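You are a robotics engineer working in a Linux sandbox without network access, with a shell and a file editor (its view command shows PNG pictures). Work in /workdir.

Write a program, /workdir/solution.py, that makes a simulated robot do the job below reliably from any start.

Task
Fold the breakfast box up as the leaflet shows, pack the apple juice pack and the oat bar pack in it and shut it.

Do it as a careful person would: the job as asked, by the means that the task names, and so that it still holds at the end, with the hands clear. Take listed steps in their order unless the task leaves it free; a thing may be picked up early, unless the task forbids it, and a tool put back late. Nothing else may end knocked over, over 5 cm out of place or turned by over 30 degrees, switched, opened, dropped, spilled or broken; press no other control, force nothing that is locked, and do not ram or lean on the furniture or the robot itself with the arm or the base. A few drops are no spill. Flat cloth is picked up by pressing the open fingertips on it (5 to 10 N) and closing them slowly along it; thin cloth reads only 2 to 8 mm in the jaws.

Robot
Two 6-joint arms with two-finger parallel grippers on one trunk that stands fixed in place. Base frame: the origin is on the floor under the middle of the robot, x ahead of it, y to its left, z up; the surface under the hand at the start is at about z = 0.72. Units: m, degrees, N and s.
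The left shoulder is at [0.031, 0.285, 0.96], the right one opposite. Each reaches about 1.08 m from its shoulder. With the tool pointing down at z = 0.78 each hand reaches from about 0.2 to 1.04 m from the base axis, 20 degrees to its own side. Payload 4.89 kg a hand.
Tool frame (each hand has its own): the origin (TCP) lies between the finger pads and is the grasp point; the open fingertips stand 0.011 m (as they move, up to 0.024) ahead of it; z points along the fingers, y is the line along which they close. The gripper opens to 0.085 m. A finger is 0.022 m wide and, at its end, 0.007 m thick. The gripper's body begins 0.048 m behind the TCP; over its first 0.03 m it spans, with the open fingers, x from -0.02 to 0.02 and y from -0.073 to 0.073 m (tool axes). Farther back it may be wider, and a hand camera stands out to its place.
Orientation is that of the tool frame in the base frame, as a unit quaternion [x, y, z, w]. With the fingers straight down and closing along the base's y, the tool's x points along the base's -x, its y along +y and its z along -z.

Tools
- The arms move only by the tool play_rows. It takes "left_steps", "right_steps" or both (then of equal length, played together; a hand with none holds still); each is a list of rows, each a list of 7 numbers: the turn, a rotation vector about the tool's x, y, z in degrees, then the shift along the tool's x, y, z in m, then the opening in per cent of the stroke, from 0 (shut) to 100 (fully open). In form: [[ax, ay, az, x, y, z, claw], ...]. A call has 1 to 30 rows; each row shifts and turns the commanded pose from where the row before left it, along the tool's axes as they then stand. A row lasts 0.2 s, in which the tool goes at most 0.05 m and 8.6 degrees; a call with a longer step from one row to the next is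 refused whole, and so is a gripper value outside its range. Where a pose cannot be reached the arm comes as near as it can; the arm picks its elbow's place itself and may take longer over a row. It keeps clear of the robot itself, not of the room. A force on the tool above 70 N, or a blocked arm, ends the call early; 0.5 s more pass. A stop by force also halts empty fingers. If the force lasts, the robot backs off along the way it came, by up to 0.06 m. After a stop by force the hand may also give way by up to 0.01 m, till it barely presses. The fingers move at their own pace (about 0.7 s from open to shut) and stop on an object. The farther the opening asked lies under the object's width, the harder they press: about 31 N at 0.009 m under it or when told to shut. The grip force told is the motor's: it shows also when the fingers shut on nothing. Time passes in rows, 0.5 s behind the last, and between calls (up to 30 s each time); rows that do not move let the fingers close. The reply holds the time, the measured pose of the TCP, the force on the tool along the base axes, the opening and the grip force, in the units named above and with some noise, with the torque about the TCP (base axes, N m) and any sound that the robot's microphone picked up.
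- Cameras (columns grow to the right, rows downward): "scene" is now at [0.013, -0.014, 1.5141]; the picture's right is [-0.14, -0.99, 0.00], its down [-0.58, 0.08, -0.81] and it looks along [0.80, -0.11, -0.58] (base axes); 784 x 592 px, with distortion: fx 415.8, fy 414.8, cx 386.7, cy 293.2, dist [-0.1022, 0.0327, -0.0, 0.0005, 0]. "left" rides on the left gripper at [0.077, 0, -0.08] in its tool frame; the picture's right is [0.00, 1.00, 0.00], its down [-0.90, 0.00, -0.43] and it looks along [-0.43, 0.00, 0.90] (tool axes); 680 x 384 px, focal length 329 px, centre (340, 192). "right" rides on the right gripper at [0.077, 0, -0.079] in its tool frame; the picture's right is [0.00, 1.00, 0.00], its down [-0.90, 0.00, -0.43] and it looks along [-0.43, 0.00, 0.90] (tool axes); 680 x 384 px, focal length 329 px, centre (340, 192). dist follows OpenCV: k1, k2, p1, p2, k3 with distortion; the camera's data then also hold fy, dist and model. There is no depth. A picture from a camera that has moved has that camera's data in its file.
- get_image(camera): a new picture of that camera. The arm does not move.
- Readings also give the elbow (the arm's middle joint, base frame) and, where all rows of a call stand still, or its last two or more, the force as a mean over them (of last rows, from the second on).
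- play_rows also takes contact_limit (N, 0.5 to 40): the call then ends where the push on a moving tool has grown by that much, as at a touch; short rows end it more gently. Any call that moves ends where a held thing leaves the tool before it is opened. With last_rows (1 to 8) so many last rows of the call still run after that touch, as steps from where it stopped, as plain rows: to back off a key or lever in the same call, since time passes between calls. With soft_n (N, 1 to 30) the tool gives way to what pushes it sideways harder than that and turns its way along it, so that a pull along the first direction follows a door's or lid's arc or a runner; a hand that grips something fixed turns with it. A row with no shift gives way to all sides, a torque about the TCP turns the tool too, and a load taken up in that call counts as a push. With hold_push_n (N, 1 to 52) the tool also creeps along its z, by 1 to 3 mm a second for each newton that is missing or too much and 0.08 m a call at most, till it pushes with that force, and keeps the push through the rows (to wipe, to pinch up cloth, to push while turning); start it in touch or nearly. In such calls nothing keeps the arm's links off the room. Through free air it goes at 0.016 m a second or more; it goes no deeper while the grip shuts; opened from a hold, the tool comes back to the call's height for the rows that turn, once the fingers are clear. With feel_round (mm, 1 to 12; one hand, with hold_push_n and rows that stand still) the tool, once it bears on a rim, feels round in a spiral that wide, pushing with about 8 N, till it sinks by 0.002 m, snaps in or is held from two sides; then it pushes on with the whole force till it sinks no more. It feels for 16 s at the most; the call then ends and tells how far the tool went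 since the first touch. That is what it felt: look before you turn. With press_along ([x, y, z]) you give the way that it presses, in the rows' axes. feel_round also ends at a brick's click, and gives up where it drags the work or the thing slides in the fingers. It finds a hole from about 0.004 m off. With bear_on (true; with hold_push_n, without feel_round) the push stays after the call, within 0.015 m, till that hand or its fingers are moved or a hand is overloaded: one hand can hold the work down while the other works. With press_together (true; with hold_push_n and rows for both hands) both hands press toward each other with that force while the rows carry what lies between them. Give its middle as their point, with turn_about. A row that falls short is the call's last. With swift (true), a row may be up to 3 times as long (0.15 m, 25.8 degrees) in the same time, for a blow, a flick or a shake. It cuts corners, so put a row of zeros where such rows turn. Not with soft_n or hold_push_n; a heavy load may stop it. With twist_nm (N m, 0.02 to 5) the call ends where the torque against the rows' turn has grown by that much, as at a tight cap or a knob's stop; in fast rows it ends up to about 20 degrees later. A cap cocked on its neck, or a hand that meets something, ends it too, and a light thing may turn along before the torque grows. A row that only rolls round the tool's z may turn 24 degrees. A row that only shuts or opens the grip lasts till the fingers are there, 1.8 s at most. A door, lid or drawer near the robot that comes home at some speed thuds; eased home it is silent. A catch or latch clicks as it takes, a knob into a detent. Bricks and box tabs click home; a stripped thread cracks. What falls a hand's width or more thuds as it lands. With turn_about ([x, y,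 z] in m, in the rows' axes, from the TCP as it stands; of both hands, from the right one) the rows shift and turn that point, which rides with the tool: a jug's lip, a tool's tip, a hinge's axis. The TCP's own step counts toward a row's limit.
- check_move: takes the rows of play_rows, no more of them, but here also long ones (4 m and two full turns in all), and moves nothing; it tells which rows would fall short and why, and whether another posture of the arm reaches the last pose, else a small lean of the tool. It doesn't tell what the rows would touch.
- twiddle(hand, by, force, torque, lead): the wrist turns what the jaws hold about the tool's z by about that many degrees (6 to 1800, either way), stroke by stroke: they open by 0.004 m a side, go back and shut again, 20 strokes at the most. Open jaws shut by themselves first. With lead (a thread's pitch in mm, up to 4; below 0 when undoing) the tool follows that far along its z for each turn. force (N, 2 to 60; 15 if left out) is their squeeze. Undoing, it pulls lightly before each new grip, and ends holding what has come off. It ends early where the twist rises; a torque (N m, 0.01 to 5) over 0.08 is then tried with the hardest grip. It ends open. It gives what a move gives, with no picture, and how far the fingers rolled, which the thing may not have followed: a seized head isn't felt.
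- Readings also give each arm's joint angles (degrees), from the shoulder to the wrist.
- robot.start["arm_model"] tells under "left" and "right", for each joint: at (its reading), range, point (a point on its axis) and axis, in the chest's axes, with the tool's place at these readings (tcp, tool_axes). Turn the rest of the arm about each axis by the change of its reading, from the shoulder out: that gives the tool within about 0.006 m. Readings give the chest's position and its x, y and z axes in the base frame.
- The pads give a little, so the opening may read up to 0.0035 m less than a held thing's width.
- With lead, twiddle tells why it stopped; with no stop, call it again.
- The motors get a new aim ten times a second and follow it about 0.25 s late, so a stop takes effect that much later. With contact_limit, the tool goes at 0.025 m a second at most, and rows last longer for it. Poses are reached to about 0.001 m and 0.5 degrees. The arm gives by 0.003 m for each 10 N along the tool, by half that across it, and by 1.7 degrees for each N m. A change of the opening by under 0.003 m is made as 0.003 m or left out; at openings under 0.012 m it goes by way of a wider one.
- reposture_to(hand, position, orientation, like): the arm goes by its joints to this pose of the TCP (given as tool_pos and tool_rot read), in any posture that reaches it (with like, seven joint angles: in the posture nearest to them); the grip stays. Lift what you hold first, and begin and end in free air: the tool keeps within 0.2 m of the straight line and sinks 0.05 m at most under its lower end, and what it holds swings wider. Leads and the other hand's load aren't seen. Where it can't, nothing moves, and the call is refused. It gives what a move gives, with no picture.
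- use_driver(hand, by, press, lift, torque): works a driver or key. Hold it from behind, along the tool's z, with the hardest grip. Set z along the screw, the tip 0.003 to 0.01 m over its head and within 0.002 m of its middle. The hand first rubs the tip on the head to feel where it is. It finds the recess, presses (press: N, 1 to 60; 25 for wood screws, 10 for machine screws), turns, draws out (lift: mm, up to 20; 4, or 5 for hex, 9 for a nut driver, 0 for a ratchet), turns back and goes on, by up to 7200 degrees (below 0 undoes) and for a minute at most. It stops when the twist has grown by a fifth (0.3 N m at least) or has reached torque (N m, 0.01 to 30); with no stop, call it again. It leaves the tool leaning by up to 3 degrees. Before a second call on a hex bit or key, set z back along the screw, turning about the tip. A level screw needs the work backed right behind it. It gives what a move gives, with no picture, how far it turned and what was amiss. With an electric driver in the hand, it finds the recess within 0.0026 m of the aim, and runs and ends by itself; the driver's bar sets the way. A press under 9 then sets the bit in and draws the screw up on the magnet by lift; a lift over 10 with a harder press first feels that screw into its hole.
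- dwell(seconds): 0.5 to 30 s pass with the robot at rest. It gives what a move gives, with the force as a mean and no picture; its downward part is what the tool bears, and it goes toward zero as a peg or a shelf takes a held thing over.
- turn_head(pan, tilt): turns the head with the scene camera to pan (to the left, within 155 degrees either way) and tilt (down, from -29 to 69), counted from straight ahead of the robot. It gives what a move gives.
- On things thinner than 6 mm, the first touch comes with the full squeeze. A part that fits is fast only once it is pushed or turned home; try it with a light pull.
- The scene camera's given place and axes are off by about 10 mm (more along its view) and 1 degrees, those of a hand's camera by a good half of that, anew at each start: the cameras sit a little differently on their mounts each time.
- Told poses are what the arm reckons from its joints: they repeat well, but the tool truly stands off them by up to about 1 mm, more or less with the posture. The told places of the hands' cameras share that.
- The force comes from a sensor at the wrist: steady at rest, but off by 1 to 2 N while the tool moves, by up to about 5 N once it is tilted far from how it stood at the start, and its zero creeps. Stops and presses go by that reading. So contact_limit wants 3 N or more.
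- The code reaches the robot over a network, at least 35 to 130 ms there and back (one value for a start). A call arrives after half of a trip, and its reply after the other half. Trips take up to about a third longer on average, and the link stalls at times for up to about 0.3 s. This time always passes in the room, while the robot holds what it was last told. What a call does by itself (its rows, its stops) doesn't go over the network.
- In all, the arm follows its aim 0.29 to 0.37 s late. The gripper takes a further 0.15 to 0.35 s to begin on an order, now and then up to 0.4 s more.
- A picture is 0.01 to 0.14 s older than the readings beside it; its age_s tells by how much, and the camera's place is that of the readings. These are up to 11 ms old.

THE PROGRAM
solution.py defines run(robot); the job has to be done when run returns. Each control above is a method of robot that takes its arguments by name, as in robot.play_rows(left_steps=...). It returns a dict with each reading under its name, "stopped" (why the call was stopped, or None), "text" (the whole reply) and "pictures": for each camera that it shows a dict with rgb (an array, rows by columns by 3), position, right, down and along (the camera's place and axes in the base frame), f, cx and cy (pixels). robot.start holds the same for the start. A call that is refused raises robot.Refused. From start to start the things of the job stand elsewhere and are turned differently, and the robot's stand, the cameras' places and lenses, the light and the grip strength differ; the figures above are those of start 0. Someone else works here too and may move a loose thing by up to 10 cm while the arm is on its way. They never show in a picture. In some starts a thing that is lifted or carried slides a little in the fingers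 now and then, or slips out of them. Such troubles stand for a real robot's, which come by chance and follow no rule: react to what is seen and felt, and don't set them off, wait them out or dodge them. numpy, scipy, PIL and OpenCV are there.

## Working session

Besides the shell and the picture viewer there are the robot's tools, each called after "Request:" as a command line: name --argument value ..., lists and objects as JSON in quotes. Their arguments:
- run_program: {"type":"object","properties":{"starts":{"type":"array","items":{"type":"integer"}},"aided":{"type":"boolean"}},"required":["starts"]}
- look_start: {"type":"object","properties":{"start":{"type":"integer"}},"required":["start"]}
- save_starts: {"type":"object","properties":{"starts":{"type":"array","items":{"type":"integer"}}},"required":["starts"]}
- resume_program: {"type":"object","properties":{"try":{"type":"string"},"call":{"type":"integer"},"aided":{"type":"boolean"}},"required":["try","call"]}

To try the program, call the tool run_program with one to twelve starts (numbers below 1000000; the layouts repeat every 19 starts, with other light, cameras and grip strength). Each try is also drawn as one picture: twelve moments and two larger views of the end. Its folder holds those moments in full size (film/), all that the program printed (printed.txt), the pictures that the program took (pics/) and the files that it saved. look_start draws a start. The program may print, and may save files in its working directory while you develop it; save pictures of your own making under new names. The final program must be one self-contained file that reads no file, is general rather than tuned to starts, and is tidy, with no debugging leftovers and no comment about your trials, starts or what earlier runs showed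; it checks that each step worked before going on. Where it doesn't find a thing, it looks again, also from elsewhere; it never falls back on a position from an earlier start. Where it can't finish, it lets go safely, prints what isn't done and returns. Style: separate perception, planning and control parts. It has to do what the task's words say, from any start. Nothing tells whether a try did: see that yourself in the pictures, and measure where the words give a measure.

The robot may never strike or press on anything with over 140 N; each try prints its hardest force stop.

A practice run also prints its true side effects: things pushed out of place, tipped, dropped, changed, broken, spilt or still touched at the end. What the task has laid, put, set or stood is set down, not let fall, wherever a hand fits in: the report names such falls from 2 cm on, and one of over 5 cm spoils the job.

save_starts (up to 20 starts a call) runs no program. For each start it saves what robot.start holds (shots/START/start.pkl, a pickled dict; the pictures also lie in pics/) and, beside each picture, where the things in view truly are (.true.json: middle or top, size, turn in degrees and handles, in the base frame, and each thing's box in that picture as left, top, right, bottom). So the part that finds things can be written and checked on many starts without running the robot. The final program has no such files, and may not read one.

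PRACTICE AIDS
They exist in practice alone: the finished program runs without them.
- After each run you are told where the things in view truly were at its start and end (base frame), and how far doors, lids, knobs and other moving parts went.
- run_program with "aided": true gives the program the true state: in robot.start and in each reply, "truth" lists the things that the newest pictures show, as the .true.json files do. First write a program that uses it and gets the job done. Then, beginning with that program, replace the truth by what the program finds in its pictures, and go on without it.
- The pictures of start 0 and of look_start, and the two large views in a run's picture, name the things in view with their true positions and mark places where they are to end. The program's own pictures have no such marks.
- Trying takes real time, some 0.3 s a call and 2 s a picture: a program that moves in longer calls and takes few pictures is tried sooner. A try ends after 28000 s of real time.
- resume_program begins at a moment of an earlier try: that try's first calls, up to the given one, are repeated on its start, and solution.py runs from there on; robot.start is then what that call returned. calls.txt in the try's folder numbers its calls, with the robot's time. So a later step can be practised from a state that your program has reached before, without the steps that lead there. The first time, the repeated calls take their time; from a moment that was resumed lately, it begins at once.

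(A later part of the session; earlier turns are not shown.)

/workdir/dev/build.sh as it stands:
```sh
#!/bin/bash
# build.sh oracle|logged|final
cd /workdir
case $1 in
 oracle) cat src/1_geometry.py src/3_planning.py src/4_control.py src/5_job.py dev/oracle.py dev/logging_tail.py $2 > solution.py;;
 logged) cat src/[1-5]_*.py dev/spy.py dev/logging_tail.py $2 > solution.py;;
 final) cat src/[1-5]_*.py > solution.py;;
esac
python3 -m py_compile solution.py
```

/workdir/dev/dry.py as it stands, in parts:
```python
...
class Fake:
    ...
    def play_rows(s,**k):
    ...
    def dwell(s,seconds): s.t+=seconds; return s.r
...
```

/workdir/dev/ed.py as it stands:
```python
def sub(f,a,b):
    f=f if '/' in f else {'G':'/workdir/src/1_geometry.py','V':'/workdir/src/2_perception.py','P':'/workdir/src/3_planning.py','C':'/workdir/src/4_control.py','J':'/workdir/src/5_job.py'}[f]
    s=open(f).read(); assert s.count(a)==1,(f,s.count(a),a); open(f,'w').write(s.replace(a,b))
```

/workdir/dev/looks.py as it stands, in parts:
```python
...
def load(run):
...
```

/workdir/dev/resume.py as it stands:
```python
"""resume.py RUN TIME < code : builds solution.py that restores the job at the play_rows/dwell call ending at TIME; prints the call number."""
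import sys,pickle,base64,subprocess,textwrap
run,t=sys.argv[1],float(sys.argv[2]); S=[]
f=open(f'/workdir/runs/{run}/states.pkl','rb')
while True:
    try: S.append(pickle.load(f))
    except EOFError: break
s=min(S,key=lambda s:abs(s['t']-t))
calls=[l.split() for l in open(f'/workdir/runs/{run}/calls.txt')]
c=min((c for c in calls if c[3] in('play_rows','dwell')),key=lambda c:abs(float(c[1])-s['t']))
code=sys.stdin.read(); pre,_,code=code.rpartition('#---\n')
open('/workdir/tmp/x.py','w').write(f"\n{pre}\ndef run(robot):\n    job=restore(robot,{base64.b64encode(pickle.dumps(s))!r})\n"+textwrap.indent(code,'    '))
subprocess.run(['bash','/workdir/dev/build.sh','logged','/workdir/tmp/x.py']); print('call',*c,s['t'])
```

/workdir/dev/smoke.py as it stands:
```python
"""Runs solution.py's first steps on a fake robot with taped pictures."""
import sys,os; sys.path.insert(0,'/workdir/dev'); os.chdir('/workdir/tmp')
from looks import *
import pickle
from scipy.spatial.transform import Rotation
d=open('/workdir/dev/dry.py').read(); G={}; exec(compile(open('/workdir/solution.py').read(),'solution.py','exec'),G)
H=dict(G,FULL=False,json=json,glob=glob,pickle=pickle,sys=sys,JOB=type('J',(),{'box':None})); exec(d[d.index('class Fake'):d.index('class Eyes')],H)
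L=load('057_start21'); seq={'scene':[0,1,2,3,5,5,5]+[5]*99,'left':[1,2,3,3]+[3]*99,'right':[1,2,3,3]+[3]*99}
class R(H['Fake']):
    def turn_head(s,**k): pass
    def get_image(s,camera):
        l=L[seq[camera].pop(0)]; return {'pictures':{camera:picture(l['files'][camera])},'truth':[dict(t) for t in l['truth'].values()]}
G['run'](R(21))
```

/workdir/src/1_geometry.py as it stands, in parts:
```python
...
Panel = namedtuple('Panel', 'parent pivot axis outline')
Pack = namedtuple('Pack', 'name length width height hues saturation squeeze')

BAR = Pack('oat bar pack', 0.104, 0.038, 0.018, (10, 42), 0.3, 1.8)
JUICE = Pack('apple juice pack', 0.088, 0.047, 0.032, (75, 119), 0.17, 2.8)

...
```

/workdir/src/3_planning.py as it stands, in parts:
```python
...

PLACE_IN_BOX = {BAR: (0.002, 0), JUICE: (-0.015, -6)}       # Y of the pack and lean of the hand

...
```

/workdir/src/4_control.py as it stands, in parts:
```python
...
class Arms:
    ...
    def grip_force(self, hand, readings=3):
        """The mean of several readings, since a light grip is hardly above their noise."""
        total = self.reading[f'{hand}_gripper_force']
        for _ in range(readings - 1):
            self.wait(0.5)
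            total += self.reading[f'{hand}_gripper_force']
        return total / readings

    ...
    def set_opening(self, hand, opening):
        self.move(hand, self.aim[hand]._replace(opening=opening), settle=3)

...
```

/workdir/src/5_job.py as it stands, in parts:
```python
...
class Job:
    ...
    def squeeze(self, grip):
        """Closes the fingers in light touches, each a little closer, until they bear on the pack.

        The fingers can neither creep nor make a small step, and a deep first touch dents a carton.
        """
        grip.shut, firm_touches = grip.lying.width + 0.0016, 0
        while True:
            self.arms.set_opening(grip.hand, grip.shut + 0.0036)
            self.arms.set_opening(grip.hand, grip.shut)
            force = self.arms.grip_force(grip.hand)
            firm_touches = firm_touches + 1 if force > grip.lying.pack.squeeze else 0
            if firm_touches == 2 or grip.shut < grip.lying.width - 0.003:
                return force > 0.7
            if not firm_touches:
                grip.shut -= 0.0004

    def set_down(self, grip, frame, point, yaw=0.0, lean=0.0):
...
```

```bash
cd /workdir; awk '$1>34 && $1<180' runs/068_start106/log.txt | cut -c1-210
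```

```text
   36.3 squeeze:1720<run:1939 r n=4 e=[-0.2  0.   0. ] F=[-0.3, 0.1, 0.7] w=43.2 g=0.1  
   37.7 squeeze:1721<run:1939 r n=4 e=[-0.1  0.   0. ] F=[-0.4, 0.2, 0.6] w=40.0 g=0.1  
   41.3 squeeze:1720<run:1939 r n=4 e=[0. 0. 0.] F=[-0.2, 0.2, 0.8] w=43.2 g=0.1  
   42.8 squeeze:1721<run:1939 r n=4 e=[0.1 0.  0. ] F=[-0.3, 0.0, 0.6] w=39.2 g=0.1  
   46.4 squeeze:1720<run:1939 r n=4 e=[0. 0. 0.] F=[-0.3, 0.0, 0.9] w=42.0 g=0.0  
   47.9 squeeze:1721<run:1939 r n=4 e=[-0.1  0.   0. ] F=[-0.3, 0.4, 1.0] w=39.2 g=0.1  
   51.4 squeeze:1720<run:1939 r n=4 e=[0.1 0.  0. ] F=[-0.5, 0.0, 0.7] w=42.0 g=0.1  
   52.9 squeeze:1721<run:1939 r n=4 e=[-0.1  0.   0.1] F=[-0.4, 0.4, 0.6] w=38.4 g=0.5  
   56.5 squeeze:1720<run:1939 r n=4 e=[ 0.1  0.  -0.1] F=[-0.1, 0.2, 0.7] w=41.3 g=0.1  
   58.0 squeeze:1721<run:1939 r n=4 e=[-0.1  0.   0. ] F=[-0.3, 0.3, 0.7] w=38.4 g=0.3  
   61.5 squeeze:1720<run:1939 r n=4 e=[0.1 0.  0. ] F=[-0.5, 0.2, 0.7] w=41.3 g=0.2  
   63.0 squeeze:1721<run:1939 r n=4 e=[-0.1  0.   0.1] F=[-0.3, 0.0, 0.8] w=38.0 g=1.6  
   66.6 squeeze:1720<run:1939 r n=4 e=[0. 0. 0.] F=[-0.2, 0.2, 0.5] w=40.8 g=0.0  
   68.1 squeeze:1721<run:1939 r n=4 e=[0. 0. 0.] F=[-0.3, 0.1, 0.8] w=38.0 g=0.6  
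   71.7 squeeze:1720<run:1939 r n=4 e=[0. 0. 0.] F=[-0.4, 0.3, 0.5] w=40.8 g=0.0  
   73.5 squeeze:1721<run:1939 r n=4 e=[0.  0.  0.1] F=[-0.3, 0.1, 0.9] w=37.6 g=2.3  
   77.1 squeeze:1720<run:1939 r n=4 e=[ 0.   0.  -0.1] F=[-0.4, 0.4, 0.5] w=40.4 g=0.1  
   78.6 squeeze:1721<run:1939 r n=4 e=[0.  0.  0.1] F=[-0.4, 0.3, 0.9] w=37.6 g=2.7  
   83.9 run:1940<<module>:74 r n=2 e=[-0.4  0.3 -0.2] F=[0.1, 0.4, -0.8] w=37.6 g=2.3  
   87.5 run:1940<<module>:74 r n=4 e=[ 0.5 -0.2  0.4] F=[0.3, 0.7, 1.4] w=37.6 g=2.1  
   89.3 run:1942<<module>:74 r n=4 e=[-0.1  0.  -0.1] F=[0.0, 0.9, 0.7] w=55.2 g=0.1  
   90.2 run:1944<<module>:74 r n=1 e=[0.1 0.3 0.5] F=[-0.3, 0.7, 0.6] w=55.2 g=0.0  
   92.1 squeeze:1720<run:1939 r n=4 e=[ 0.   0.1 -0.1] F=[-0.3, 0.6, 0.8] w=43.2 g=0.1  
   93.5 squeeze:1721<run:1939 r n=4 e=[ 0.  -0.1  0. ] F=[-0.2, 0.7, 0.8] w=40.0 g=0.2  
   97.1 squeeze:1720<run:1939 r n=4 e=[0.  0.1 0. ] F=[-0.1, 0.6, 0.7] w=43.2 g=0.0  
   98.6 squeeze:1721<run:1939 r n=4 e=[ 0.  -0.1  0. ] F=[-0.4, 0.4, 0.7] w=39.2 g=0.1  
   102.2 squeeze:1720<run:1939 r n=4 e=[0.  0.1 0. ] F=[-0.2, 0.5, 0.8] w=42.0 g=0.0  
   103.6 squeeze:1721<run:1939 r n=4 e=[ 0.  -0.1  0. ] F=[-0.2, 0.4, 0.7] w=39.2 g=0.1  
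   107.2 squeeze:1720<run:1939 r n=4 e=[0.  0.1 0. ] F=[0.0, 0.7, 0.8] w=42.0 g=0.2  
   108.7 squeeze:1721<run:1939 r n=4 e=[ 0.  -0.1  0.1] F=[-0.3, 0.5, 0.7] w=38.4 g=1.1  
   112.3 squeeze:1720<run:1939 r n=4 e=[ 0.   0.1 -0.1] F=[-0.1, 0.6, 0.8] w=41.6 g=0.2  
   113.7 squeeze:1721<run:1939 r n=4 e=[0. 0. 0.] F=[-0.3, 0.5, 0.8] w=38.8 g=0.6  
   117.3 squeeze:1720<run:1939 r n=4 e=[0. 0. 0.] F=[-0.5, 0.5, 0.6] w=41.6 g=0.1  
   118.8 squeeze:1721<run:1939 r n=4 e=[0.  0.  0.1] F=[-0.1, 0.4, 0.9] w=38.4 g=2.0  
   122.4 squeeze:1720<run:1939 r n=4 e=[0. 0. 0.] F=[-0.4, 0.5, 0.8] w=41.3 g=0.1  
   123.9 squeeze:1721<run:1939 r n=4 e=[0.  0.  0.1] F=[-0.3, 0.8, 1.3] w=38.0 g=2.8  
   127.4 squeeze:1720<run:1939 r n=4 e=[ 0.  -0.2 -1.1] F=[0.1, 0.9, 0.7] w=40.8 g=0.0  
   129.4 squeeze:1721<run:1939 r n=4 e=[0.  0.  0.2] F=[0.1, 1.0, 1.0] w=40.4 g=0.0  stopped in row 4 (right hand): the held thing left the tool; the commanded pose is now the measured one
   130.3 squeeze:1721<run:1939 r n=1 e=[0.  0.  0.2] F=[0.2, 0.6, 0.9] w=37.2 g=0.1  
   133.8 squeeze:1720<run:1939 r n=4 e=[0. 0. 0.] F=[0.4, 0.9, 1.0] w=40.4 g=0.0  
   135.3 squeeze:1721<run:1939 r n=4 e=[0. 0. 0.] F=[0.1, 0.8, 0.8] w=36.4 g=0.8  
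   138.9 squeeze:1720<run:1939 r n=4 e=[0. 0. 0.] F=[0.2, 0.9, 0.8] w=40.4 g=0.0  
   140.6 squeeze:1721<run:1939 r n=4 e=[0. 0. 0.] F=[0.1, 0.8, 0.7] w=36.4 g=0.7  
   144.2 squeeze:1720<run:1939 r n=4 e=[0. 0. 0.] F=[0.0, 0.9, 0.7] w=39.6 g=0.0  
   145.6 squeeze:1721<run:1939 r n=4 e=[0. 0. 0.] F=[0.2, 0.6, 0.8] w=36.9 g=0.0  
   149.2 squeeze:1720<run:1939 r n=4 e=[0. 0. 0.] F=[0.1, 0.9, 0.8] w=39.6 g=0.1  
   150.7 squeeze:1721<run:1939 r n=4 e=[0. 0. 0.] F=[0.2, 0.8, 1.1] w=36.0 g=1.5  
   154.3 squeeze:1720<run:1939 r n=4 e=[0. 0. 0.] F=[0.0, 0.9, 0.9] w=39.2 g=0.0  
   155.7 squeeze:1721<run:1939 r n=4 e=[0.  0.  0.1] F=[0.0, 0.8, 1.0] w=36.0 g=2.7  
   159.3 squeeze:1720<run:1939 r n=4 e=[0. 0. 0.] F=[0.2, 0.9, 0.9] w=38.8 g=0.1  
   161.3 squeeze:1721<run:1939 r n=4 e=[ 0.   0.  -0.8] F=[0.2, 0.2, 0.6] w=37.2 g=0.1  stopped in row 4 (right hand): the held thing left the tool; the commanded pose is now the measured one
   162.7 squeeze:1721<run:1939 r n=1 e=[-0.1  0.  -0.3] F=[-0.1, 0.5, 0.0] w=34.8 g=1.1  
   166.3 squeeze:1720<run:1939 r n=4 e=[-0.1  0.   0. ] F=[-0.2, 0.5, 0.7] w=38.8 g=0.0  
   167.8 squeeze:1721<run:1939 r n=4 e=[0. 0. 0.] F=[0.0, 0.6, 0.7] w=34.8 g=0.3  
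   173.1 run:1940<<module>:74 r n=2 e=[-0.1  0.  -0.1] F=[0.0, 0.3, -1.1] w=34.8 g=1.2  
   176.7 run:1940<<module>:74 r n=4 e=[-0.1  0.2  0.3] F=[-0.5, 0.4, 0.3] w=34.8 g=1.0  
   178.6 run:1942<<module>:74 r n=4 e=[0. 0. 0.] F=[-0.5, 0.6, 0.6] w=54.8 g=0.1  
   179.4 run:1944<<module>:74 r n=1 e=[ 0.3 -0.5 -0.1] F=[-0.4, 0.3, 0.3] w=54.8 g=0.0  
```

```bash
cd /workdir/dev; grep -c "held thing" ../runs/068_start106/log.txt; python3 - <<'E'
import json
L=json.load(open('/workdir/runs/061_start108/looks.json'))
for r in L:
    b=r['truth'].get('oat bar pack')
    if b and r['kind']=='find_pack': print(r['t'],b)
E
```

```text
4
19.2 {'name': 'oat bar pack', 'centre': [0.933, -0.168, 0.729], 'size': [0.104, 0.038, 0.018], 'yaw': 74.0, 'tilt': 0, 'foot_top_z': [0.72, 0.738]}
19.2 {'name': 'oat bar pack', 'centre': [0.933, -0.168, 0.729], 'size': [0.104, 0.038, 0.018], 'yaw': 74.0, 'tilt': 0, 'foot_top_z': [0.72, 0.738]}
359.4 {'name': 'oat bar pack', 'centre': [0.933, -0.168, 0.729], 'size': [0.104, 0.038, 0.018], 'yaw': 74.0, 'tilt': 0, 'foot_top_z': [0.72, 0.738]}
363.0 {'name': 'oat bar pack', 'centre': [0.933, -0.168, 0.729], 'size': [0.104, 0.038, 0.018], 'yaw': 74.0, 'tilt': 0, 'foot_top_z': [0.72, 0.738]}
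364.5 {'name': 'oat bar pack', 'centre': [0.933, -0.168, 0.729], 'size': [0.104, 0.038, 0.018], 'yaw': 74.0, 'tilt': 0, 'foot_top_z': [0.72, 0.738]}
365.9 {'name': 'oat bar pack', 'centre': [0.933, -0.168, 0.729], 'size': [0.104, 0.038, 0.018], 'yaw': 74.0, 'tilt': 0, 'foot_top_z': [0.72, 0.738]}
368.1 {'name': 'oat bar pack', 'centre': [0.933, -0.168, 0.729], 'size': [0.104, 0.038, 0.018], 'yaw': 74.0, 'tilt': 0, 'foot_top_z': [0.72, 0.738]}
393.3 {'name': 'oat bar pack', 'centre': [0.933, -0.168, 0.729], 'size': [0.104, 0.038, 0.018], 'yaw': 77.0, 'tilt': 0, 'foot_top_z': [0.72, 0.738]}
394.4 {'name': 'oat bar pack', 'centre': [0.933, -0.168, 0.729], 'size': [0.104, 0.038, 0.018], 'yaw': 77.0, 'tilt': 0, 'foot_top_z': [0.72, 0.738]}
395.9 {'name': 'oat bar pack', 'centre': [0.933, -0.168, 0.729], 'size': [0.104, 0.038, 0.018], 'yaw': 77.0, 'tilt': 0, 'foot_top_z': [0.72, 0.738]}
397.2 {'name': 'oat bar pack', 'centre': [0.933, -0.168, 0.729], 'size': [0.104, 0.038, 0.018], 'yaw': 77.0, 'tilt': 0, 'foot_top_z': [0.72, 0.738]}
399.6 {'name': 'oat bar pack', 'centre': [0.933, -0.168, 0.729], 'size': [0.104, 0.038, 0.018], 'yaw': 77.0, 'tilt': 0, 'foot_top_z': [0.72, 0.738]}
422.5 {'name': 'oat bar pack', 'centre': [0.931, -0.167, 0.729], 'size': [0.104, 0.038, 0.018], 'yaw': 78.0, 'tilt': 0, 'foot_top_z': [0.72, 0.738]}
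423.6 {'name': 'oat bar pack', 'centre': [0.931, -0.167, 0.729], 'size': [0.104, 0.038, 0.018], 'yaw': 78.0, 'tilt': 0, 'foot_top_z': [0.72, 0.738]}
425.2 {'name': 'oat bar pack', 'centre': [0.931, -0.167, 0.729], 'size': [0.104, 0.038, 0.018], 'yaw': 78.0, 'tilt': 0, 'foot_top_z': [0.72, 0.738]}
426.5 {'name': 'oat bar pack', 'centre': [0.931, -0.167, 0.729], 'size': [0.104, 0.038, 0.018], 'yaw': 78.0, 'tilt': 0, 'foot_top_z': [0.72, 0.738]}
428.6 {'name': 'oat bar pack', 'centre': [0.931, -0.167, 0.729], 'size': [0.104, 0.038, 0.018], 'yaw': 78.0, 'tilt': 0, 'foot_top_z': [0.72, 0.738]}
451.3 {'name': 'oat bar pack', 'centre': [0.929, -0.166, 0.729], 'size': [0.104, 0.038, 0.018], 'yaw': 80.0, 'tilt': 0, 'foot_top_z': [0.72, 0.738]}
452.6 {'name': 'oat bar pack', 'centre': [0.929, -0.166, 0.729], 'size': [0.104, 0.038, 0.018], 'yaw': 80.0, 'tilt': 0, 'foot_top_z': [0.72, 0.738]}
454.1 {'name': 'oat bar pack', 'centre': [0.929, -0.166, 0.729], 'size': [0.104, 0.038, 0.018], 'yaw': 80.0, 'tilt': 0, 'foot_top_z': [0.72, 0.738]}
455.4 {'name': 'oat bar pack', 'centre': [0.929, -0.166, 0.729], 'size': [0.104, 0.038, 0.018], 'yaw': 80.0, 'tilt': 0, 'foot_top_z': [0.72, 0.738]}
457.8 {'name': 'oat bar pack', 'centre': [0.929, -0.166, 0.729], 'size': [0.104, 0.038, 0.018], 'yaw': 80.0, 'tilt': 0, 'foot_top_z': [0.72, 0.738]}
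480.0 {'name': 'oat bar pack', 'centre': [0.928, -0.166, 0.729], 'size': [0.104, 0.038, 0.018], 'yaw': 80.0, 'tilt': 0, 'foot_top_z': [0.72, 0.738]}
481.2 {'name': 'oat bar pack', 'centre': [0.928, -0.166, 0.729], 'size': [0.104, 0.038, 0.018], 'yaw': 80.0, 'tilt': 0, 'foot_top_z': [0.72, 0.738]}
482.8 {'name': 'oat bar pack', 'centre': [0.928, -0.166, 0.729], 'size': [0.104, 0.038, 0.018], 'yaw': 80.0, 'tilt': 0, 'foot_top_z': [0.72, 0.738]}
484.1 {'name': 'oat bar pack', 'centre': [0.928, -0.166, 0.729], 'size': [0.104, 0.038, 0.018], 'yaw': 80.0, 'tilt': 0, 'foot_top_z': [0.72, 0.738]}
486.5 {'name': 'oat bar pack', 'centre': [0.928, -0.166, 0.729], 'size': [0.104, 0.038, 0.018], 'yaw': 80.0, 'tilt': 0, 'foot_top_z': [0.72, 0.738]}
509.4 {'name': 'oat bar pack', 'centre': [0.925, -0.166, 0.729], 'size': [0.104, 0.038, 0.018], 'yaw': 81.0, 'tilt': 0, 'foot_top_z': [0.72, 0.738]}
510.5 {'name': 'oat bar pack', 'centre': [0.925, -0.166, 0.729], 'size': [0.104, 0.038, 0.018], 'yaw': 81.0, 'tilt': 0, 'foot_top_z': [0.72, 0.738]}
512.1 {'name': 'oat bar pack', 'centre': [0.925, -0.166, 0.729], 'size': [0.104, 0.038, 0.018], 'yaw': 81.0, 'tilt': 0, 'foot_top_z': [0.72, 0.738]}
513.4 {'name': 'oat bar pack', 'centre': [0.925, -0.166, 0.729], 'size': [0.104, 0.038, 0.018], 'yaw': 81.0, 'tilt': 0, 'foot_top_z': [0.72, 0.738]}
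515.8 {'name': 'oat bar pack', 'centre': [0.925, -0.166, 0.729], 'size': [0.104, 0.038, 0.018], 'yaw': 81.0, 'tilt': 0, 'foot_top_z': [0.72, 0.738]}
538.0 {'name': 'oat bar pack', 'centre': [0.924, -0.165, 0.729], 'size': [0.104, 0.038, 0.018], 'yaw': 83.0, 'tilt': 0, 'foot_top_z': [0.72, 0.738]}
```

```bash
cd /workdir/dev; cat > ../tmp/exp_touch.py <<'E'
A=job.arms; h='right'
def touch(method,w,k):
    robot.play_rows(right_steps=[[0,0,0,0,0,0,(w+3.6)/.85]]*3)
    s=0.001*(-1)**k
    if method=='A': r=robot.play_rows(right_steps=[[0,0,0,0,0,0,w/.85]]*4)
    if method=='B': r=robot.play_rows(right_steps=[[0,0,0,s,0,0,w/.85]])
    if method=='C': r=robot.play_rows(right_steps=[[0,0,0,0,0,0,w/.85]])
    d=robot.dwell(seconds=1.0)
    return r,d
w=39.2; out=[]; low=0
for k in range(90):
    r,d=touch(METHOD,w,k)
    out.append(f"{w:.1f}:{r['right_width']*1e3:.1f}/{r['right_gripper_force']}>{d['right_width']*1e3:.1f}/{d['right_gripper_force']}"+('!!' if r['stopped'] else ''))
    low=low+1 if d['right_gripper_force']<2.2 else 0
    if low>=2 or d['right_gripper_force']<0.8: w-=0.4; low=0
    if w<34: break
print(' '.join(out))
E
(echo "METHOD='B'"; cat ../tmp/exp_touch.py) | python3 resume.py 061_start106 34.5
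```

```text
call 39 34.5 s play_rows 34.5
```

Request:
resume_program --try "061_start106" --call 39

```text
start 106: the program ran to its end; ended at 129 s after 66 calls; force stops 0; side effects: togo bar broken; togo bar is still touched; picture: runs/069_start106/film.png
truly, at the start (base frame, m): breakfast box middle [0.64, -0.018, 0.721], turned -122.0 degrees; apple juice pack middle [0.656, 0.258, 0.736], turned 59.0 degrees; breakfast box inside top [0.643, -0.02, 0.723], turned -122.0 degrees; oat bar pack middle [0.642, -0.334, 0.729], turned -102.0 degrees; breakfast box right lid wing middle [0.739, -0.208, 0.721], turned to 0.0 degrees (shut 90.0, open 0.0); green hopper middle [0.64, 0.365, 0.767], turned -83.0 degrees; breakfast box right back ear middle [0.656, -0.165, 0.721], turned to 0.0 degrees (shut 90.0, open 0.0); breakfast box left front ear middle [0.624, 0.13, 0.721], turned to -0.0 degrees (shut 90.0, open 0.0); hopper lid middle [0.535, 0.35, 0.733], turned -80.0 degrees; breakfast box right inner wall middle [0.532, -0.19, 0.721], turned to 0.0 degrees (shut 90.0, open 0.0); breakfast box right wall top middle [0.551, -0.158, 0.721], turned to 0.0 degrees (shut 90.0, open 0.0); breakfast box right outer wall middle [0.572, -0.126, 0.721], turned to -0.0 degrees (shut 90.0, open 0.0); breakfast box lid middle [0.797, -0.117, 0.721], turned to -0.0 degrees (shut 90.0, open 0.0); breakfast box left inner wall middle [0.748, 0.154, 0.721], turned to 0.0 degrees (shut 90.0, open 0.0); breakfast box tuck flap middle [0.871, -0.164, 0.721], turned to -0.0 degrees (shut 90.0, open 0.0); breakfast box left wall top middle [0.728, 0.122, 0.721], turned to 0.0 degrees (shut 90.0, open 0.0)
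truly, at the end (base frame, m): breakfast box middle [0.64, -0.018, 0.721], turned -122.0 degrees; apple juice pack middle [0.656, 0.258, 0.736], turned 59.0 degrees; breakfast box inside top [0.643, -0.02, 0.723], turned -122.0 degrees; oat bar pack middle [0.688, -0.308, 0.729], turned -105.0 degrees; breakfast box right lid wing middle [0.739, -0.208, 0.721], turned to 0.0 degrees (shut 90.0, open 0.0); breakfast box right back ear middle [0.656, -0.165, 0.721], turned to 0.0 degrees (shut 90.0, open 0.0); breakfast box right inner wall middle [0.532, -0.19, 0.721], turned to 0.0 degrees (shut 90.0, open 0.0); breakfast box right wall top middle [0.551, -0.158, 0.721], turned to 0.0 degrees (shut 90.0, open 0.0); breakfast box right outer wall middle [0.572, -0.126, 0.721], turned to -0.0 degrees (shut 90.0, open 0.0); breakfast box lid middle [0.797, -0.117, 0.721], turned to -0.0 degrees (shut 90.0, open 0.0); breakfast box tuck flap middle [0.871, -0.164, 0.721], turned to -0.0 degrees (shut 90.0, open 0.0); breakfast box back wall middle [0.719, -0.068, 0.721], turned to -0.0 degrees (shut 90.0, open 0.0); paddle wheel middle [0.531, 0.453, 0.738], turned 8.0 degrees; hopper lid middle [0.535, 0.35, 0.733], turned -80.0 degrees; green hopper middle [0.64, 0.365, 0.767], turned -83.0 degrees; chute middle [0.63, 0.47, 0.762], turned -85.0 degrees
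truly, parts that move: breakfast box right lid wing turns from 90 (shut) to 0 (open) degrees: 0 at the start, 0 to 0 on the way, 0 at the end; breakfast box right back ear turns from 90 (shut) to 0 (open) degrees: 0 at the start, 0 to 0 on the way, 0 at the end; breakfast box left front ear turns from 90 (shut) to 0 (open) degrees: -0 at the start, -0 to -0 on the way, -0 at the end; breakfast box right inner wall turns from 90 (shut) to 0 (open) degrees: 0 at the start, 0 to 0 on the way, 0 at the end; breakfast box right wall top turns from 90 (shut) to 0 (open) degrees: 0 at the start, 0 to 0 on the way, 0 at the end; breakfast box right outer wall turns from 90 (shut) to 0 (open) degrees: -0 at the start, -0 to -0 on the way, -0 at the end; breakfast box lid turns from 90 (shut) to 0 (open) degrees: -0 at the start, -0 to -0 on the way, -0 at the end; breakfast box left inner wall turns from 90 (shut) to 0 (open) degrees: 0 at the start, 0 to 0 on the way, 0 at the end
39.2:39.2/0.0>39.2/0.1 38.8:39.2/0.0>39.2/0.0 38.4:38.4/0.0>38.4/0.0 38.0:38.4/0.0>38.4/0.0 37.6:37.6/1.3>37.6/1.4 37.6:38.0/0.2>38.0/1.0 37.2:38.0/0.1>38.0/0.7 36.8:37.6/1.5>37.6/1.4 36.8:37.6/1.0>37.6/0.7 36.4:45.6/0.0>36.0/0.0 36.0:36.0/0.1>36.0/0.0 35.6:36.0/0.1>36.0/0.2 35.2:35.6/1.9>35.6/1.2 35.2:35.6/0.4>35.6/1.2 34.8:35.2/2.1>35.2/2.4 34.8:35.6/1.0>35.6/1.2 34.8:35.2/2.8>35.2/2.0 34.4:35.2/3.2>35.2/3.1 34.4:36.4/0.1>34.4/1.3!! 34.4:34.4/1.1>34.4/1.0 34.0:34.8/0.7>34.8/1.1 34.0:34.4/1.3>34.4/2.0
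```

```bash
cd /workdir; for r in 100 105 106 108; do echo == $r; grep -n "press_tabs_home\|fold_side_wall:16[5-9]" runs/061_start$r/log.txt | cut -c1-230 | head -22; done
```

```text
== 100
125:   273.2 _play3:1911<press_tabs_home:1655 l n=3 e=[-0.1  0.1 -0.1] F=[-0.4, -5.1, -3.5] w=9.2 g=3.0  
126:   274.9 _play3:1911<press_tabs_home:1662 l n=5 e=[-0.3  0.4  3.4] F=[-0.3, -6.0, 3.1] w=9.2 g=3.4 click, click 
127:   276.5 _play3:1911<press_tabs_home:1662 l n=4 e=[-0.1  0.1  7.7] F=[-1.4, -4.6, 15.1] w=9.7 g=2.8  
128:   277.9 _play3:1911<press_tabs_home:1662 l n=3 e=[-0.6  0.3 13.5] F=[-1.9, -4.0, 28.0] w=9.7 g=3.0  
129:   278.9 _play3:1911<press_tabs_home:1662 l n=1 e=[-0.6  0.3 16.1] F=[-4.8, -3.5, 33.7] w=9.7 g=3.5  
131:   283.2 _play3:1911<press_tabs_home:1664 l n=4 e=[-0.4 -0.3  0.7] F=[-0.1, -0.6, -0.8] w=25.3 g=0.1  
161:   347.4 _play3:1911<press_tabs_home:1655 r n=3 e=[-0.1 -0.5  0.6] F=[3.8, 1.8, 0.6] w=9.7 g=12.6  
162:   349.1 _play3:1911<press_tabs_home:1662 r n=5 e=[0.3 0.  6.3] F=[2.2, 1.5, 15.0] w=9.7 g=13.9 click, click 
163:   350.5 _play3:1911<press_tabs_home:1662 r n=3 e=[0.4 0.2 6.7] F=[0.5, 0.4, 16.7] w=9.2 g=12.9  
164:   351.9 _play3:1911<press_tabs_home:1662 r n=3 e=[ 0.8  0.  11.8] F=[-0.9, 0.1, 27.9] w=9.2 g=13.7  
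165:   353.1 _play3:1911<press_tabs_home:1662 r n=2 e=[ 0.8  0.1 14.5] F=[-1.8, -0.6, 34.7] w=9.2 g=13.1  
167:   356.6 _play3:1911<press_tabs_home:1664 r n=4 e=[-0.2 -0.8  0.1] F=[1.1, 1.7, 3.7] w=25.5 g=0.0  
== 105
152:   286.5 _play3:1911<press_tabs_home:1655 l n=3 e=[0.2 0.1 0.1] F=[-1.6, -0.9, 2.4] w=9.4 g=6.6  
153:   288.2 _play3:1911<press_tabs_home:1662 l n=5 e=[ 1.  -0.1  4.5] F=[-1.1, 0.7, 12.0] w=9.7 g=7.6 click, click 
154:   289.4 _play3:1911<press_tabs_home:1662 l n=3 e=[1.1 0.1 8.2] F=[0.0, 1.3, 19.9] w=9.4 g=7.1  
155:   290.5 _play3:1911<press_tabs_home:1662 l n=2 e=[ 0.9  0.  12.3] F=[-1.6, 1.9, 30.0] w=9.4 g=6.7  
156:   291.3 _play3:1911<press_tabs_home:1662 l n=1 e=[ 0.8  0.  14.4] F=[-2.3, 2.7, 35.6] w=9.7 g=6.9  
158:   294.9 _play3:1911<press_tabs_home:1664 l n=4 e=[0.1 0.1 0.4] F=[0.0, -0.4, 5.9] w=26.1 g=0.0  
187:   358.3 _play3:1911<press_tabs_home:1655 r n=3 e=[ 0.4 -0.6 -0.2] F=[2.6, -3.7, 2.5] w=9.4 g=27.7  
188:   359.9 _play3:1911<press_tabs_home:1662 r n=5 e=[-0.1  0.2 12.9] F=[-2.7, -6.8, 30.1] w=9.7 g=27.9  
189:   361.0 _play3:1911<press_tabs_home:1662 r n=2 e=[-0.2  0.2 16.7] F=[-4.4, -8.6, 39.5] w=9.7 g=29.7 click, click 
191:   364.9 _play3:1911<press_tabs_home:1664 r n=4 e=[-0.3 -0.1  0. ] F=[-0.2, -0.1, -0.8] w=25.4 g=0.0  
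== 106
172:   311.1 _play3:1911<press_tabs_home:1655 l n=3 e=[ 0.  -0.  -0.4] F=[-0.3, 1.7, 0.2] w=9.6 g=7.1  
173:   312.7 _play3:1911<press_tabs_home:1662 l n=5 e=[0.5 0.1 6.5] F=[-0.5, 3.1, 11.5] w=9.6 g=8.0  
174:   314.2 _play3:1911<press_tabs_home:1662 l n=4 e=[ 0.5  0.2 13.5] F=[-0.5, 6.1, 28.8] w=9.6 g=7.1  
175:   315.4 _play3:1911<press_tabs_home:1662 l n=3 e=[ 0.5 -0.1 17.2] F=[-4.8, 6.5, 39.3] w=9.6 g=8.6 click, click 
177:   318.8 _play3:1911<press_tabs_home:1664 l n=4 e=[ 0.2 -0.2  0.9] F=[-0.2, 0.1, -0.3] w=26.0 g=0.0  
207:   380.5 _play3:1911<press_tabs_home:1655 r n=3 e=[-0.2  0.6  0.2] F=[0.2, 5.5, 1.5] w=9.6 g=6.1 click, click 
208:   382.0 _play3:1911<press_tabs_home:1662 r n=4 e=[0.4 0.2 4.6] F=[0.2, 3.2, 11.8] w=9.6 g=6.4  
209:   383.2 _play3:1911<press_tabs_home:1662 r n=3 e=[0.6 0.2 4.7] F=[-0.1, 3.5, 11.5] w=9.6 g=6.5  
210:   384.5 _play3:1911<press_tabs_home:1662 r n=3 e=[ 0.5  0.2 10.5] F=[0.3, 2.2, 27.3] w=9.6 g=5.9  
211:   385.6 _play3:1911<press_tabs_home:1662 r n=2 e=[ 0.5  0.2 13.2] F=[0.0, 1.9, 34.3] w=9.6 g=5.6  
213:   389.1 _play3:1911<press_tabs_home:1664 r n=4 e=[-0.3 -0.2  0.8] F=[0.9, 1.9, 2.2] w=26.0 g=0.0  
== 108
126:   258.7 _play3:1911<press_tabs_home:1655 l n=3 e=[-0.2 -0.9 -0.2] F=[-0.3, -6.7, -0.4] w=9.2 g=5.6  
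127:   260.4 _play3:1911<press_tabs_home:1662 l n=5 e=[ 1.1 -0.7  3.7] F=[1.5, -5.7, 6.7] w=9.2 g=6.0 click, click 
128:   261.7 _play3:1911<press_tabs_home:1662 l n=3 e=[ 1.  -0.6  7.6] F=[-1.3, -4.5, 16.0] w=9.2 g=4.9  
129:   263.0 _play3:1911<press_tabs_home:1662 l n=3 e=[ 0.8 -1.  12.8] F=[-2.6, -4.0, 27.2] w=9.6 g=4.9  
130:   264.0 _play3:1911<press_tabs_home:1662 l n=2 e=[ 0.8 -1.  15.5] F=[-3.6, -2.9, 34.3] w=9.6 g=5.2  
132:   268.0 _play3:1911<press_tabs_home:1664 l n=4 e=[-0.3  0.1  0.3] F=[-1.2, -0.3, 1.9] w=26.0 g=0.1  
162:   329.8 _play3:1911<press_tabs_home:1655 r n=3 e=[ 0.3 -0.3  1.8] F=[3.4, 0.9, 5.4] w=9.6 g=23.1  
163:   331.5 _play3:1911<press_tabs_home:1662 r n=5 e=[ 0.3 -0.1 10.7] F=[-0.5, -2.5, 26.2] w=9.6 g=24.0 click, click 
164:   332.6 _play3:1911<press_tabs_home:1662 r n=2 e=[ 0.1 -0.2 10.8] F=[0.2, -3.4, 26.6] w=9.6 g=23.3  
165:   333.6 _play3:1911<press_tabs_home:1662 r n=2 e=[ 0.2 -0.2 10.6] F=[-0.7, -3.1, 26.2] w=9.6 g=23.3  
166:   334.7 _play3:1911<press_tabs_home:1662 r n=2 e=[ 0.4 -0.2 10.5] F=[-0.5, -3.1, 27.1] w=9.6 g=23.8  
167:   335.8 _play3:1911<press_tabs_home:1662 r n=2 e=[ 0.6 -0.3 13. ] F=[-1.3, -3.7, 33.1] w=9.6 g=22.8  
168:   336.7 _play3:1911<press_tabs_home:1662 r n=1 e=[ 0.6 -0.3 14.1] F=[-1.6, -4.0, 35.6] w=9.6 g=22.5  
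170:   340.7 _play3:1911<press_tabs_home:1664 r n=4 e=[-0.8  0.1  0.5] F=[-2.2, -0.4, 0.9] w=25.6 g=0.2  
```

```bash
cd /workdir/dev; for r in 100 103 113; do grep -n "squeeze" ../runs/061_start$r/log.txt | head -1 | cut -c1-60;  grep -B3 "squeeze" ../runs/061_start$r/log.txt | head -3 | cut -c1-90; done; (echo "METHOD='A'"; cat ../tmp/exp_touch.py) | python3 resume.py 061_start103 382.3
```

```text
188:   387.8 _play3:1911<squeeze:1714 r n=4 e=[0.1 0.  0.3] 
383 #36 find_pack pick_up oat ['right'] 0.8426 -0.3016 78.6 roll 0 err -0.4 0.4 -1.4
   385.5 _play3:1911<straddle:1704 r n=7 e=[-0.2  0.3 -0.5] F=[-0.4, -0.1, 0.6] w=64.0 g=0
386 #37 find_pack pick_up oat ['right'] 0.8420 -0.3014 78.6 roll 0 err -1.0 0.6 -1.4
186:   382.3 _play3:1911<squeeze:1714 r n=4 e=[0. 0. 0.] F=[
378 #34 find_pack pick_up oat ['right'] 0.9382 -0.2027 210.0 roll 0 err -1.8 1.3 2.0
   380.0 _play3:1911<straddle:1704 r n=6 e=[-0.2 -0.4  0.7] F=[-0.1, 0.7, 0.2] w=64.0 g=0.
380 #35 find_pack pick_up oat ['right'] 0.9390 -0.2030 208.8 roll 0 err -1.0 1.0 0.8
200:   388.7 _play3:1911<squeeze:1714 r n=4 e=[-0.1  0.1 -0.
384 #38 find_pack pick_up oat ['right'] 0.7878 -0.3069 287.4 roll 0 err -1.2 -0.9 0.4
   386.5 _play3:1911<straddle:1704 r n=7 e=[ 0.4  0.5 -0.2] F=[0.9, -1.0, -0.7] w=64.4 g=0
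386 #39 find_pack pick_up oat ['right'] 0.7874 -0.3073 289.8 roll 0 err -1.6 -1.3 2.8
call 247 382.3 s play_rows 382.3
```

Request:
resume_program --try "061_start103" --call 247

```text
start 103: the program ran to its end; ended at 819 s after 270 calls; force stops 0; side effects: togo bar is still touched; picture: runs/070_start103/film.png
truly, at the start (base frame, m): breakfast box middle [0.635, 0.081, 0.721], turned -78.0 degrees; apple juice pack middle [0.915, 0.263, 0.736], turned 177.0 degrees; breakfast box inside top [0.639, 0.082, 0.723], turned -78.0 degrees; oat bar pack middle [0.94, -0.204, 0.729], turned 28.0 degrees; green hopper middle [0.69, 0.515, 0.767], turned -83.0 degrees; hopper lid middle [0.585, 0.5, 0.733], turned -80.0 degrees; breakfast box left inner wall middle [0.594, 0.28, 0.721], turned to 0.0 degrees (shut 90.0, open 0.0); breakfast box left wall top middle [0.602, 0.243, 0.721], turned to 0.0 degrees (shut 90.0, open 0.0); breakfast box left back ear middle [0.702, 0.214, 0.721], turned to 0.0 degrees (shut 90.0, open 0.0); chute middle [0.68, 0.62, 0.762], turned -85.0 degrees; breakfast box left lid wing middle [0.795, 0.224, 0.721], turned to 0.0 degrees (shut 90.0, open 0.0); breakfast box left outer wall middle [0.609, 0.206, 0.721], turned to -0.0 degrees (shut 90.0, open 0.0); paddle wheel middle [0.581, 0.603, 0.738], turned 8.0 degrees; breakfast box right inner wall middle [0.677, -0.118, 0.721], turned to 0.0 degrees (shut 90.0, open 0.0); breakfast box right wall top middle [0.669, -0.081, 0.721], turned to 0.0 degrees (shut 90.0, open 0.0); breakfast box right front ear middle [0.569, -0.052, 0.721], turned to -0.0 degrees (shut 90.0, open 0.0)
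truly, at the end (base frame, m): breakfast box middle [0.577, -0.003, 0.721], turned -90.0 degrees; apple juice pack middle [0.915, 0.263, 0.736], turned 177.0 degrees; breakfast box inside top [0.581, -0.003, 0.723], turned -90.0 degrees; oat bar pack middle [0.938, -0.203, 0.729], turned 30.0 degrees; breakfast box right lid wing middle [0.667, -0.111, 0.839], turned to 0.0 degrees (shut 90.0, open 0.0); hopper lid middle [0.585, 0.5, 0.733], turned -80.0 degrees; leaflet middle [1.078, 0.103, 0.853], turned -89.0 degrees; breakfast box tuck flap middle [0.716, -0.003, 0.912], turned to 0.4 degrees (shut 90.0, open 0.0); green hopper middle [0.69, 0.515, 0.767], turned -83.0 degrees; breakfast box lid middle [0.668, -0.003, 0.839], turned to -32.7 degrees (shut 90.0, open 0.0); paddle wheel middle [0.581, 0.603, 0.738], turned 8.0 degrees; breakfast box back wall middle [0.636, -0.003, 0.756], turned to 89.5 degrees (shut 90.0, open 0.0); breakfast box left wall top middle [0.577, 0.088, 0.79], turned to 91.5 degrees (shut 90.0, open 0.0); breakfast box left lid wing middle [0.668, 0.105, 0.839], turned to 0.0 degrees (shut 90.0, open 0.0); breakfast box right outer wall middle [0.576, -0.096, 0.756], turned to 89.6 degrees (shut 90.0, open 0.0); breakfast box right inner wall middle [0.576, -0.089, 0.757], turned to 92.9 degrees (shut 90.0, open 0.0)
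truly, parts that move: breakfast box left inner wall turns from 90 (shut) to 0 (open) degrees: 0 at the start, 0 to 109.7 on the way, 87.9 at the end; breakfast box left wall top turns from 90 (shut) to 0 (open) degrees: 0 at the start, 0 to 99.3 on the way, 91.5 at the end; breakfast box left back ear turns from 90 (shut) to 0 (open) degrees: 0 at the start, -71.8 to 149 on the way, 89.5 at the end; breakfast box left lid wing turns from 90 (shut) to 0 (open) degrees: 0 at the start, 0 to 0 on the way, 0 at the end; breakfast box left outer wall turns from 90 (shut) to 0 (open) degrees: -0 at the start, -0 to 90.3 on the way, 89.6 at the end; breakfast box right inner wall turns from 90 (shut) to 0 (open) degrees: 0 at the start, 0 to 109.1 on the way, 92.9 at the end; breakfast box right wall top turns from 90 (shut) to 0 (open) degrees: 0 at the start, 0 to 99.2 on the way, 86.5 at the end; breakfast box right front ear turns from 90 (shut) to 0 (open) degrees: -0 at the start, -70.4 to 155 on the way, 89.5 at the end
39.2:38.7/0.0>38.7/0.0 38.8:38.7/0.0>38.7/0.0 38.4:38.7/0.0>38.7/0.1 38.0:38.5/1.3>38.5/1.6 38.0:38.7/0.1>38.7/0.5 37.6:38.5/1.6>38.5/1.9 37.6:38.5/0.8>38.5/1.0 37.2:38.0/1.5>38.0/1.7 37.2:38.5/0.8>38.5/0.6 36.8:38.0/2.2>38.0/1.4 36.8:37.5/2.8>37.5/2.2 36.8:37.5/2.5>37.5/2.3 36.8:37.5/2.9>37.5/2.2 36.8:37.5/0.3>37.5/1.1!! 36.8:37.2/2.0>37.2/2.3 36.8:37.5/0.6>37.5/0.8 36.8:37.2/1.9>37.2/1.8 36.4:37.2/2.9>37.2/2.3 36.4:37.2/3.4>37.2/3.3 36.4:37.2/2.7>37.2/3.2 36.4:37.2/3.0>37.2/3.3 36.4:44.7/0.2>37.2/1.1!! 36.4:36.7/2.1>36.7/2.3 36.4:37.2/1.2>37.2/1.0 36.4:36.7/2.1>36.7/2.1 36.0:36.7/2.4>36.7/2.1 36.0:36.7/3.3>36.7/2.8 36.0:36.7/3.5>36.7/3.2 36.0:36.7/3.1>36.7/2.7 36.0:36.7/2.5>36.7/1.8!! 36.0:44.5/0.0>37.2/1.5!! 35.6:36.7/2.0>36.7/2.1 35.6:36.7/2.3>36.7/2.0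 35.2:36.7/3.2>36.7/2.8 35.2:36.7/3.3>36.7/2.5 35.2:36.7/3.3>36.7/2.8 35.2:36.7/3.0>36.7/2.9 35.2:36.5/3.0>36.5/2.9 35.2:36.5/2.6>36.5/3.3 35.2:36.5/3.1>36.5/3.0 35.2:36.5/2.7>36.5/2.5 35.2:36.5/3.3>36.5/2.7 35.2:36.5/2.7>36.5/3.2 35.2:36.5/3.1>36.5/3.0 35.2:36.5/2.8>36.5/3.0 35.2:36.5/3.0>36.5/2.6 35.2:36.5/2.4>36.5/3.1 35.2:36.5/3.0>36.5/3.5 35.2:36.5/3.4>36.5/3.2 35.2:36.5/3.2>36.5/3.3 35.2:36.5/3.2>36.5/2.7 35.2:36.5/2.9>36.5/2.9 35.2:36.5/3.1>36.5/3.2 35.2:36.5/2.9>36.5/3.3 35.2:36.5/2.6>36.5/2.8 35.2:36.5/3.2>36.5/3.0 35.2:36.5/2.9>36.5/2.9 35.2:36.5/2.3>36.5/2.3 35.2:36.5/2.4>36.5/2.6 35.2:36.5/3.3>36.5/3.3 35.2:36.5/3.2>36.5/3.2 35.2:36.5/3.3>36.5/2.5 35.2:36.5/3.8>36.5/3.3 35.2:36.5/2.7>36.5/2.9 35.2:36.5/2.8>36.5/2.8 35.2:36.5/2.9>36.5/3.2 35.2:36.5/2.9>36.5/2.6 35.2:36.5/3.4>36.5/3.0 35.2:36.5/2.7>36.5/3.2 35.2:36.5/3.0>36.5/2.8 35.2:36.5/3.6>36.5/3.0 35.2:36.5/2.9>36.5/3.0 35.2:36.5/3.0>36.5/2.8 35.2:36.5/3.2>36.5/2.8 35.2:36.5/2.8>36.5/2.8 35.2:36.5/2.4>36.5/3.0 35.2:36.5/3.2>36.5/3.1 35.2:36.5/3.2>36.5/3.0 35.2:36.5/2.9>36.5/3.0 35.2:36.7/2.6>36.7/3.4 35.2:36.7/2.8>36.7/3.1 35.2:36.7/2.9>36.7/2.8 35.2:36.7/3.0>36.7/3.1 35.2:36.7/3.0>36.7/3.1 35.2:36.7/3.2>36.7/3.1 35.2:36.7/3.4>36.7/2.8 35.2:36.7/2.9>36.7/2.5 35.2:36.7/3.2>36.7/3.0 35.2:36.7/3.0>36.5/3.2 35.2:36.7/2.8>36.7/2.7
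```

```bash
cd /workdir/dev; python3 - <<'E'
from ed import sub
sub('G',"(10, 42), 0.3, 1.8)","(10, 42), 0.3, 0.9)")
sub('G',"(75, 119), 0.17, 2.8)","(75, 119), 0.17, 2.0)")
sub('J','''        grip.shut, firm_touches = grip.lying.width + 0.0016, 0
        while True:
            self.arms.set_opening(grip.hand, grip.shut + 0.0036)
            self.arms.set_opening(grip.hand, grip.shut)
            force = self.arms.grip_force(grip.hand)
            firm_touches = firm_touches + 1 if force > grip.lying.pack.squeeze else 0
            if firm_touches == 2 or grip.shut < grip.lying.width - 0.003:
                return force > 0.7
            if not firm_touches:
                grip.shut -= 0.0004
''','''        for under in SQUEEZES:
            grip.shut = grip.lying.width - under
            self.arms.set_opening(grip.hand, grip.shut + 0.004)
            self.arms.set_opening(grip.hand, grip.shut)
            if under > 0.0007 and self.arms.grip_force(grip.hand) > grip.lying.pack.grip_force:
                return True
        return self.arms.grip_force(grip.hand) > 0.5
''')
sub('G',"hues saturation squeeze'","hues saturation grip_force'")
sub('P',"PLACE_IN_BOX = {","SQUEEZES = np.arange(-0.0016, 0.003, 0.0005)                # how far under a pack's width the fingers go\nPLACE_IN_BOX = {")
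E
cd ..; bash dev/build.sh final; cd dev; python3 smoke.py 2>&1 | tail -3
```

```text
Gave up while folding the back wall: the blank does not come to the table's edge.
Not done: folding the back wall, folding the front wall, folding the ears in, folding the side walls, packing the oat bar, packing the apple juice, folding the wings of the lid, shutting the lid.
```

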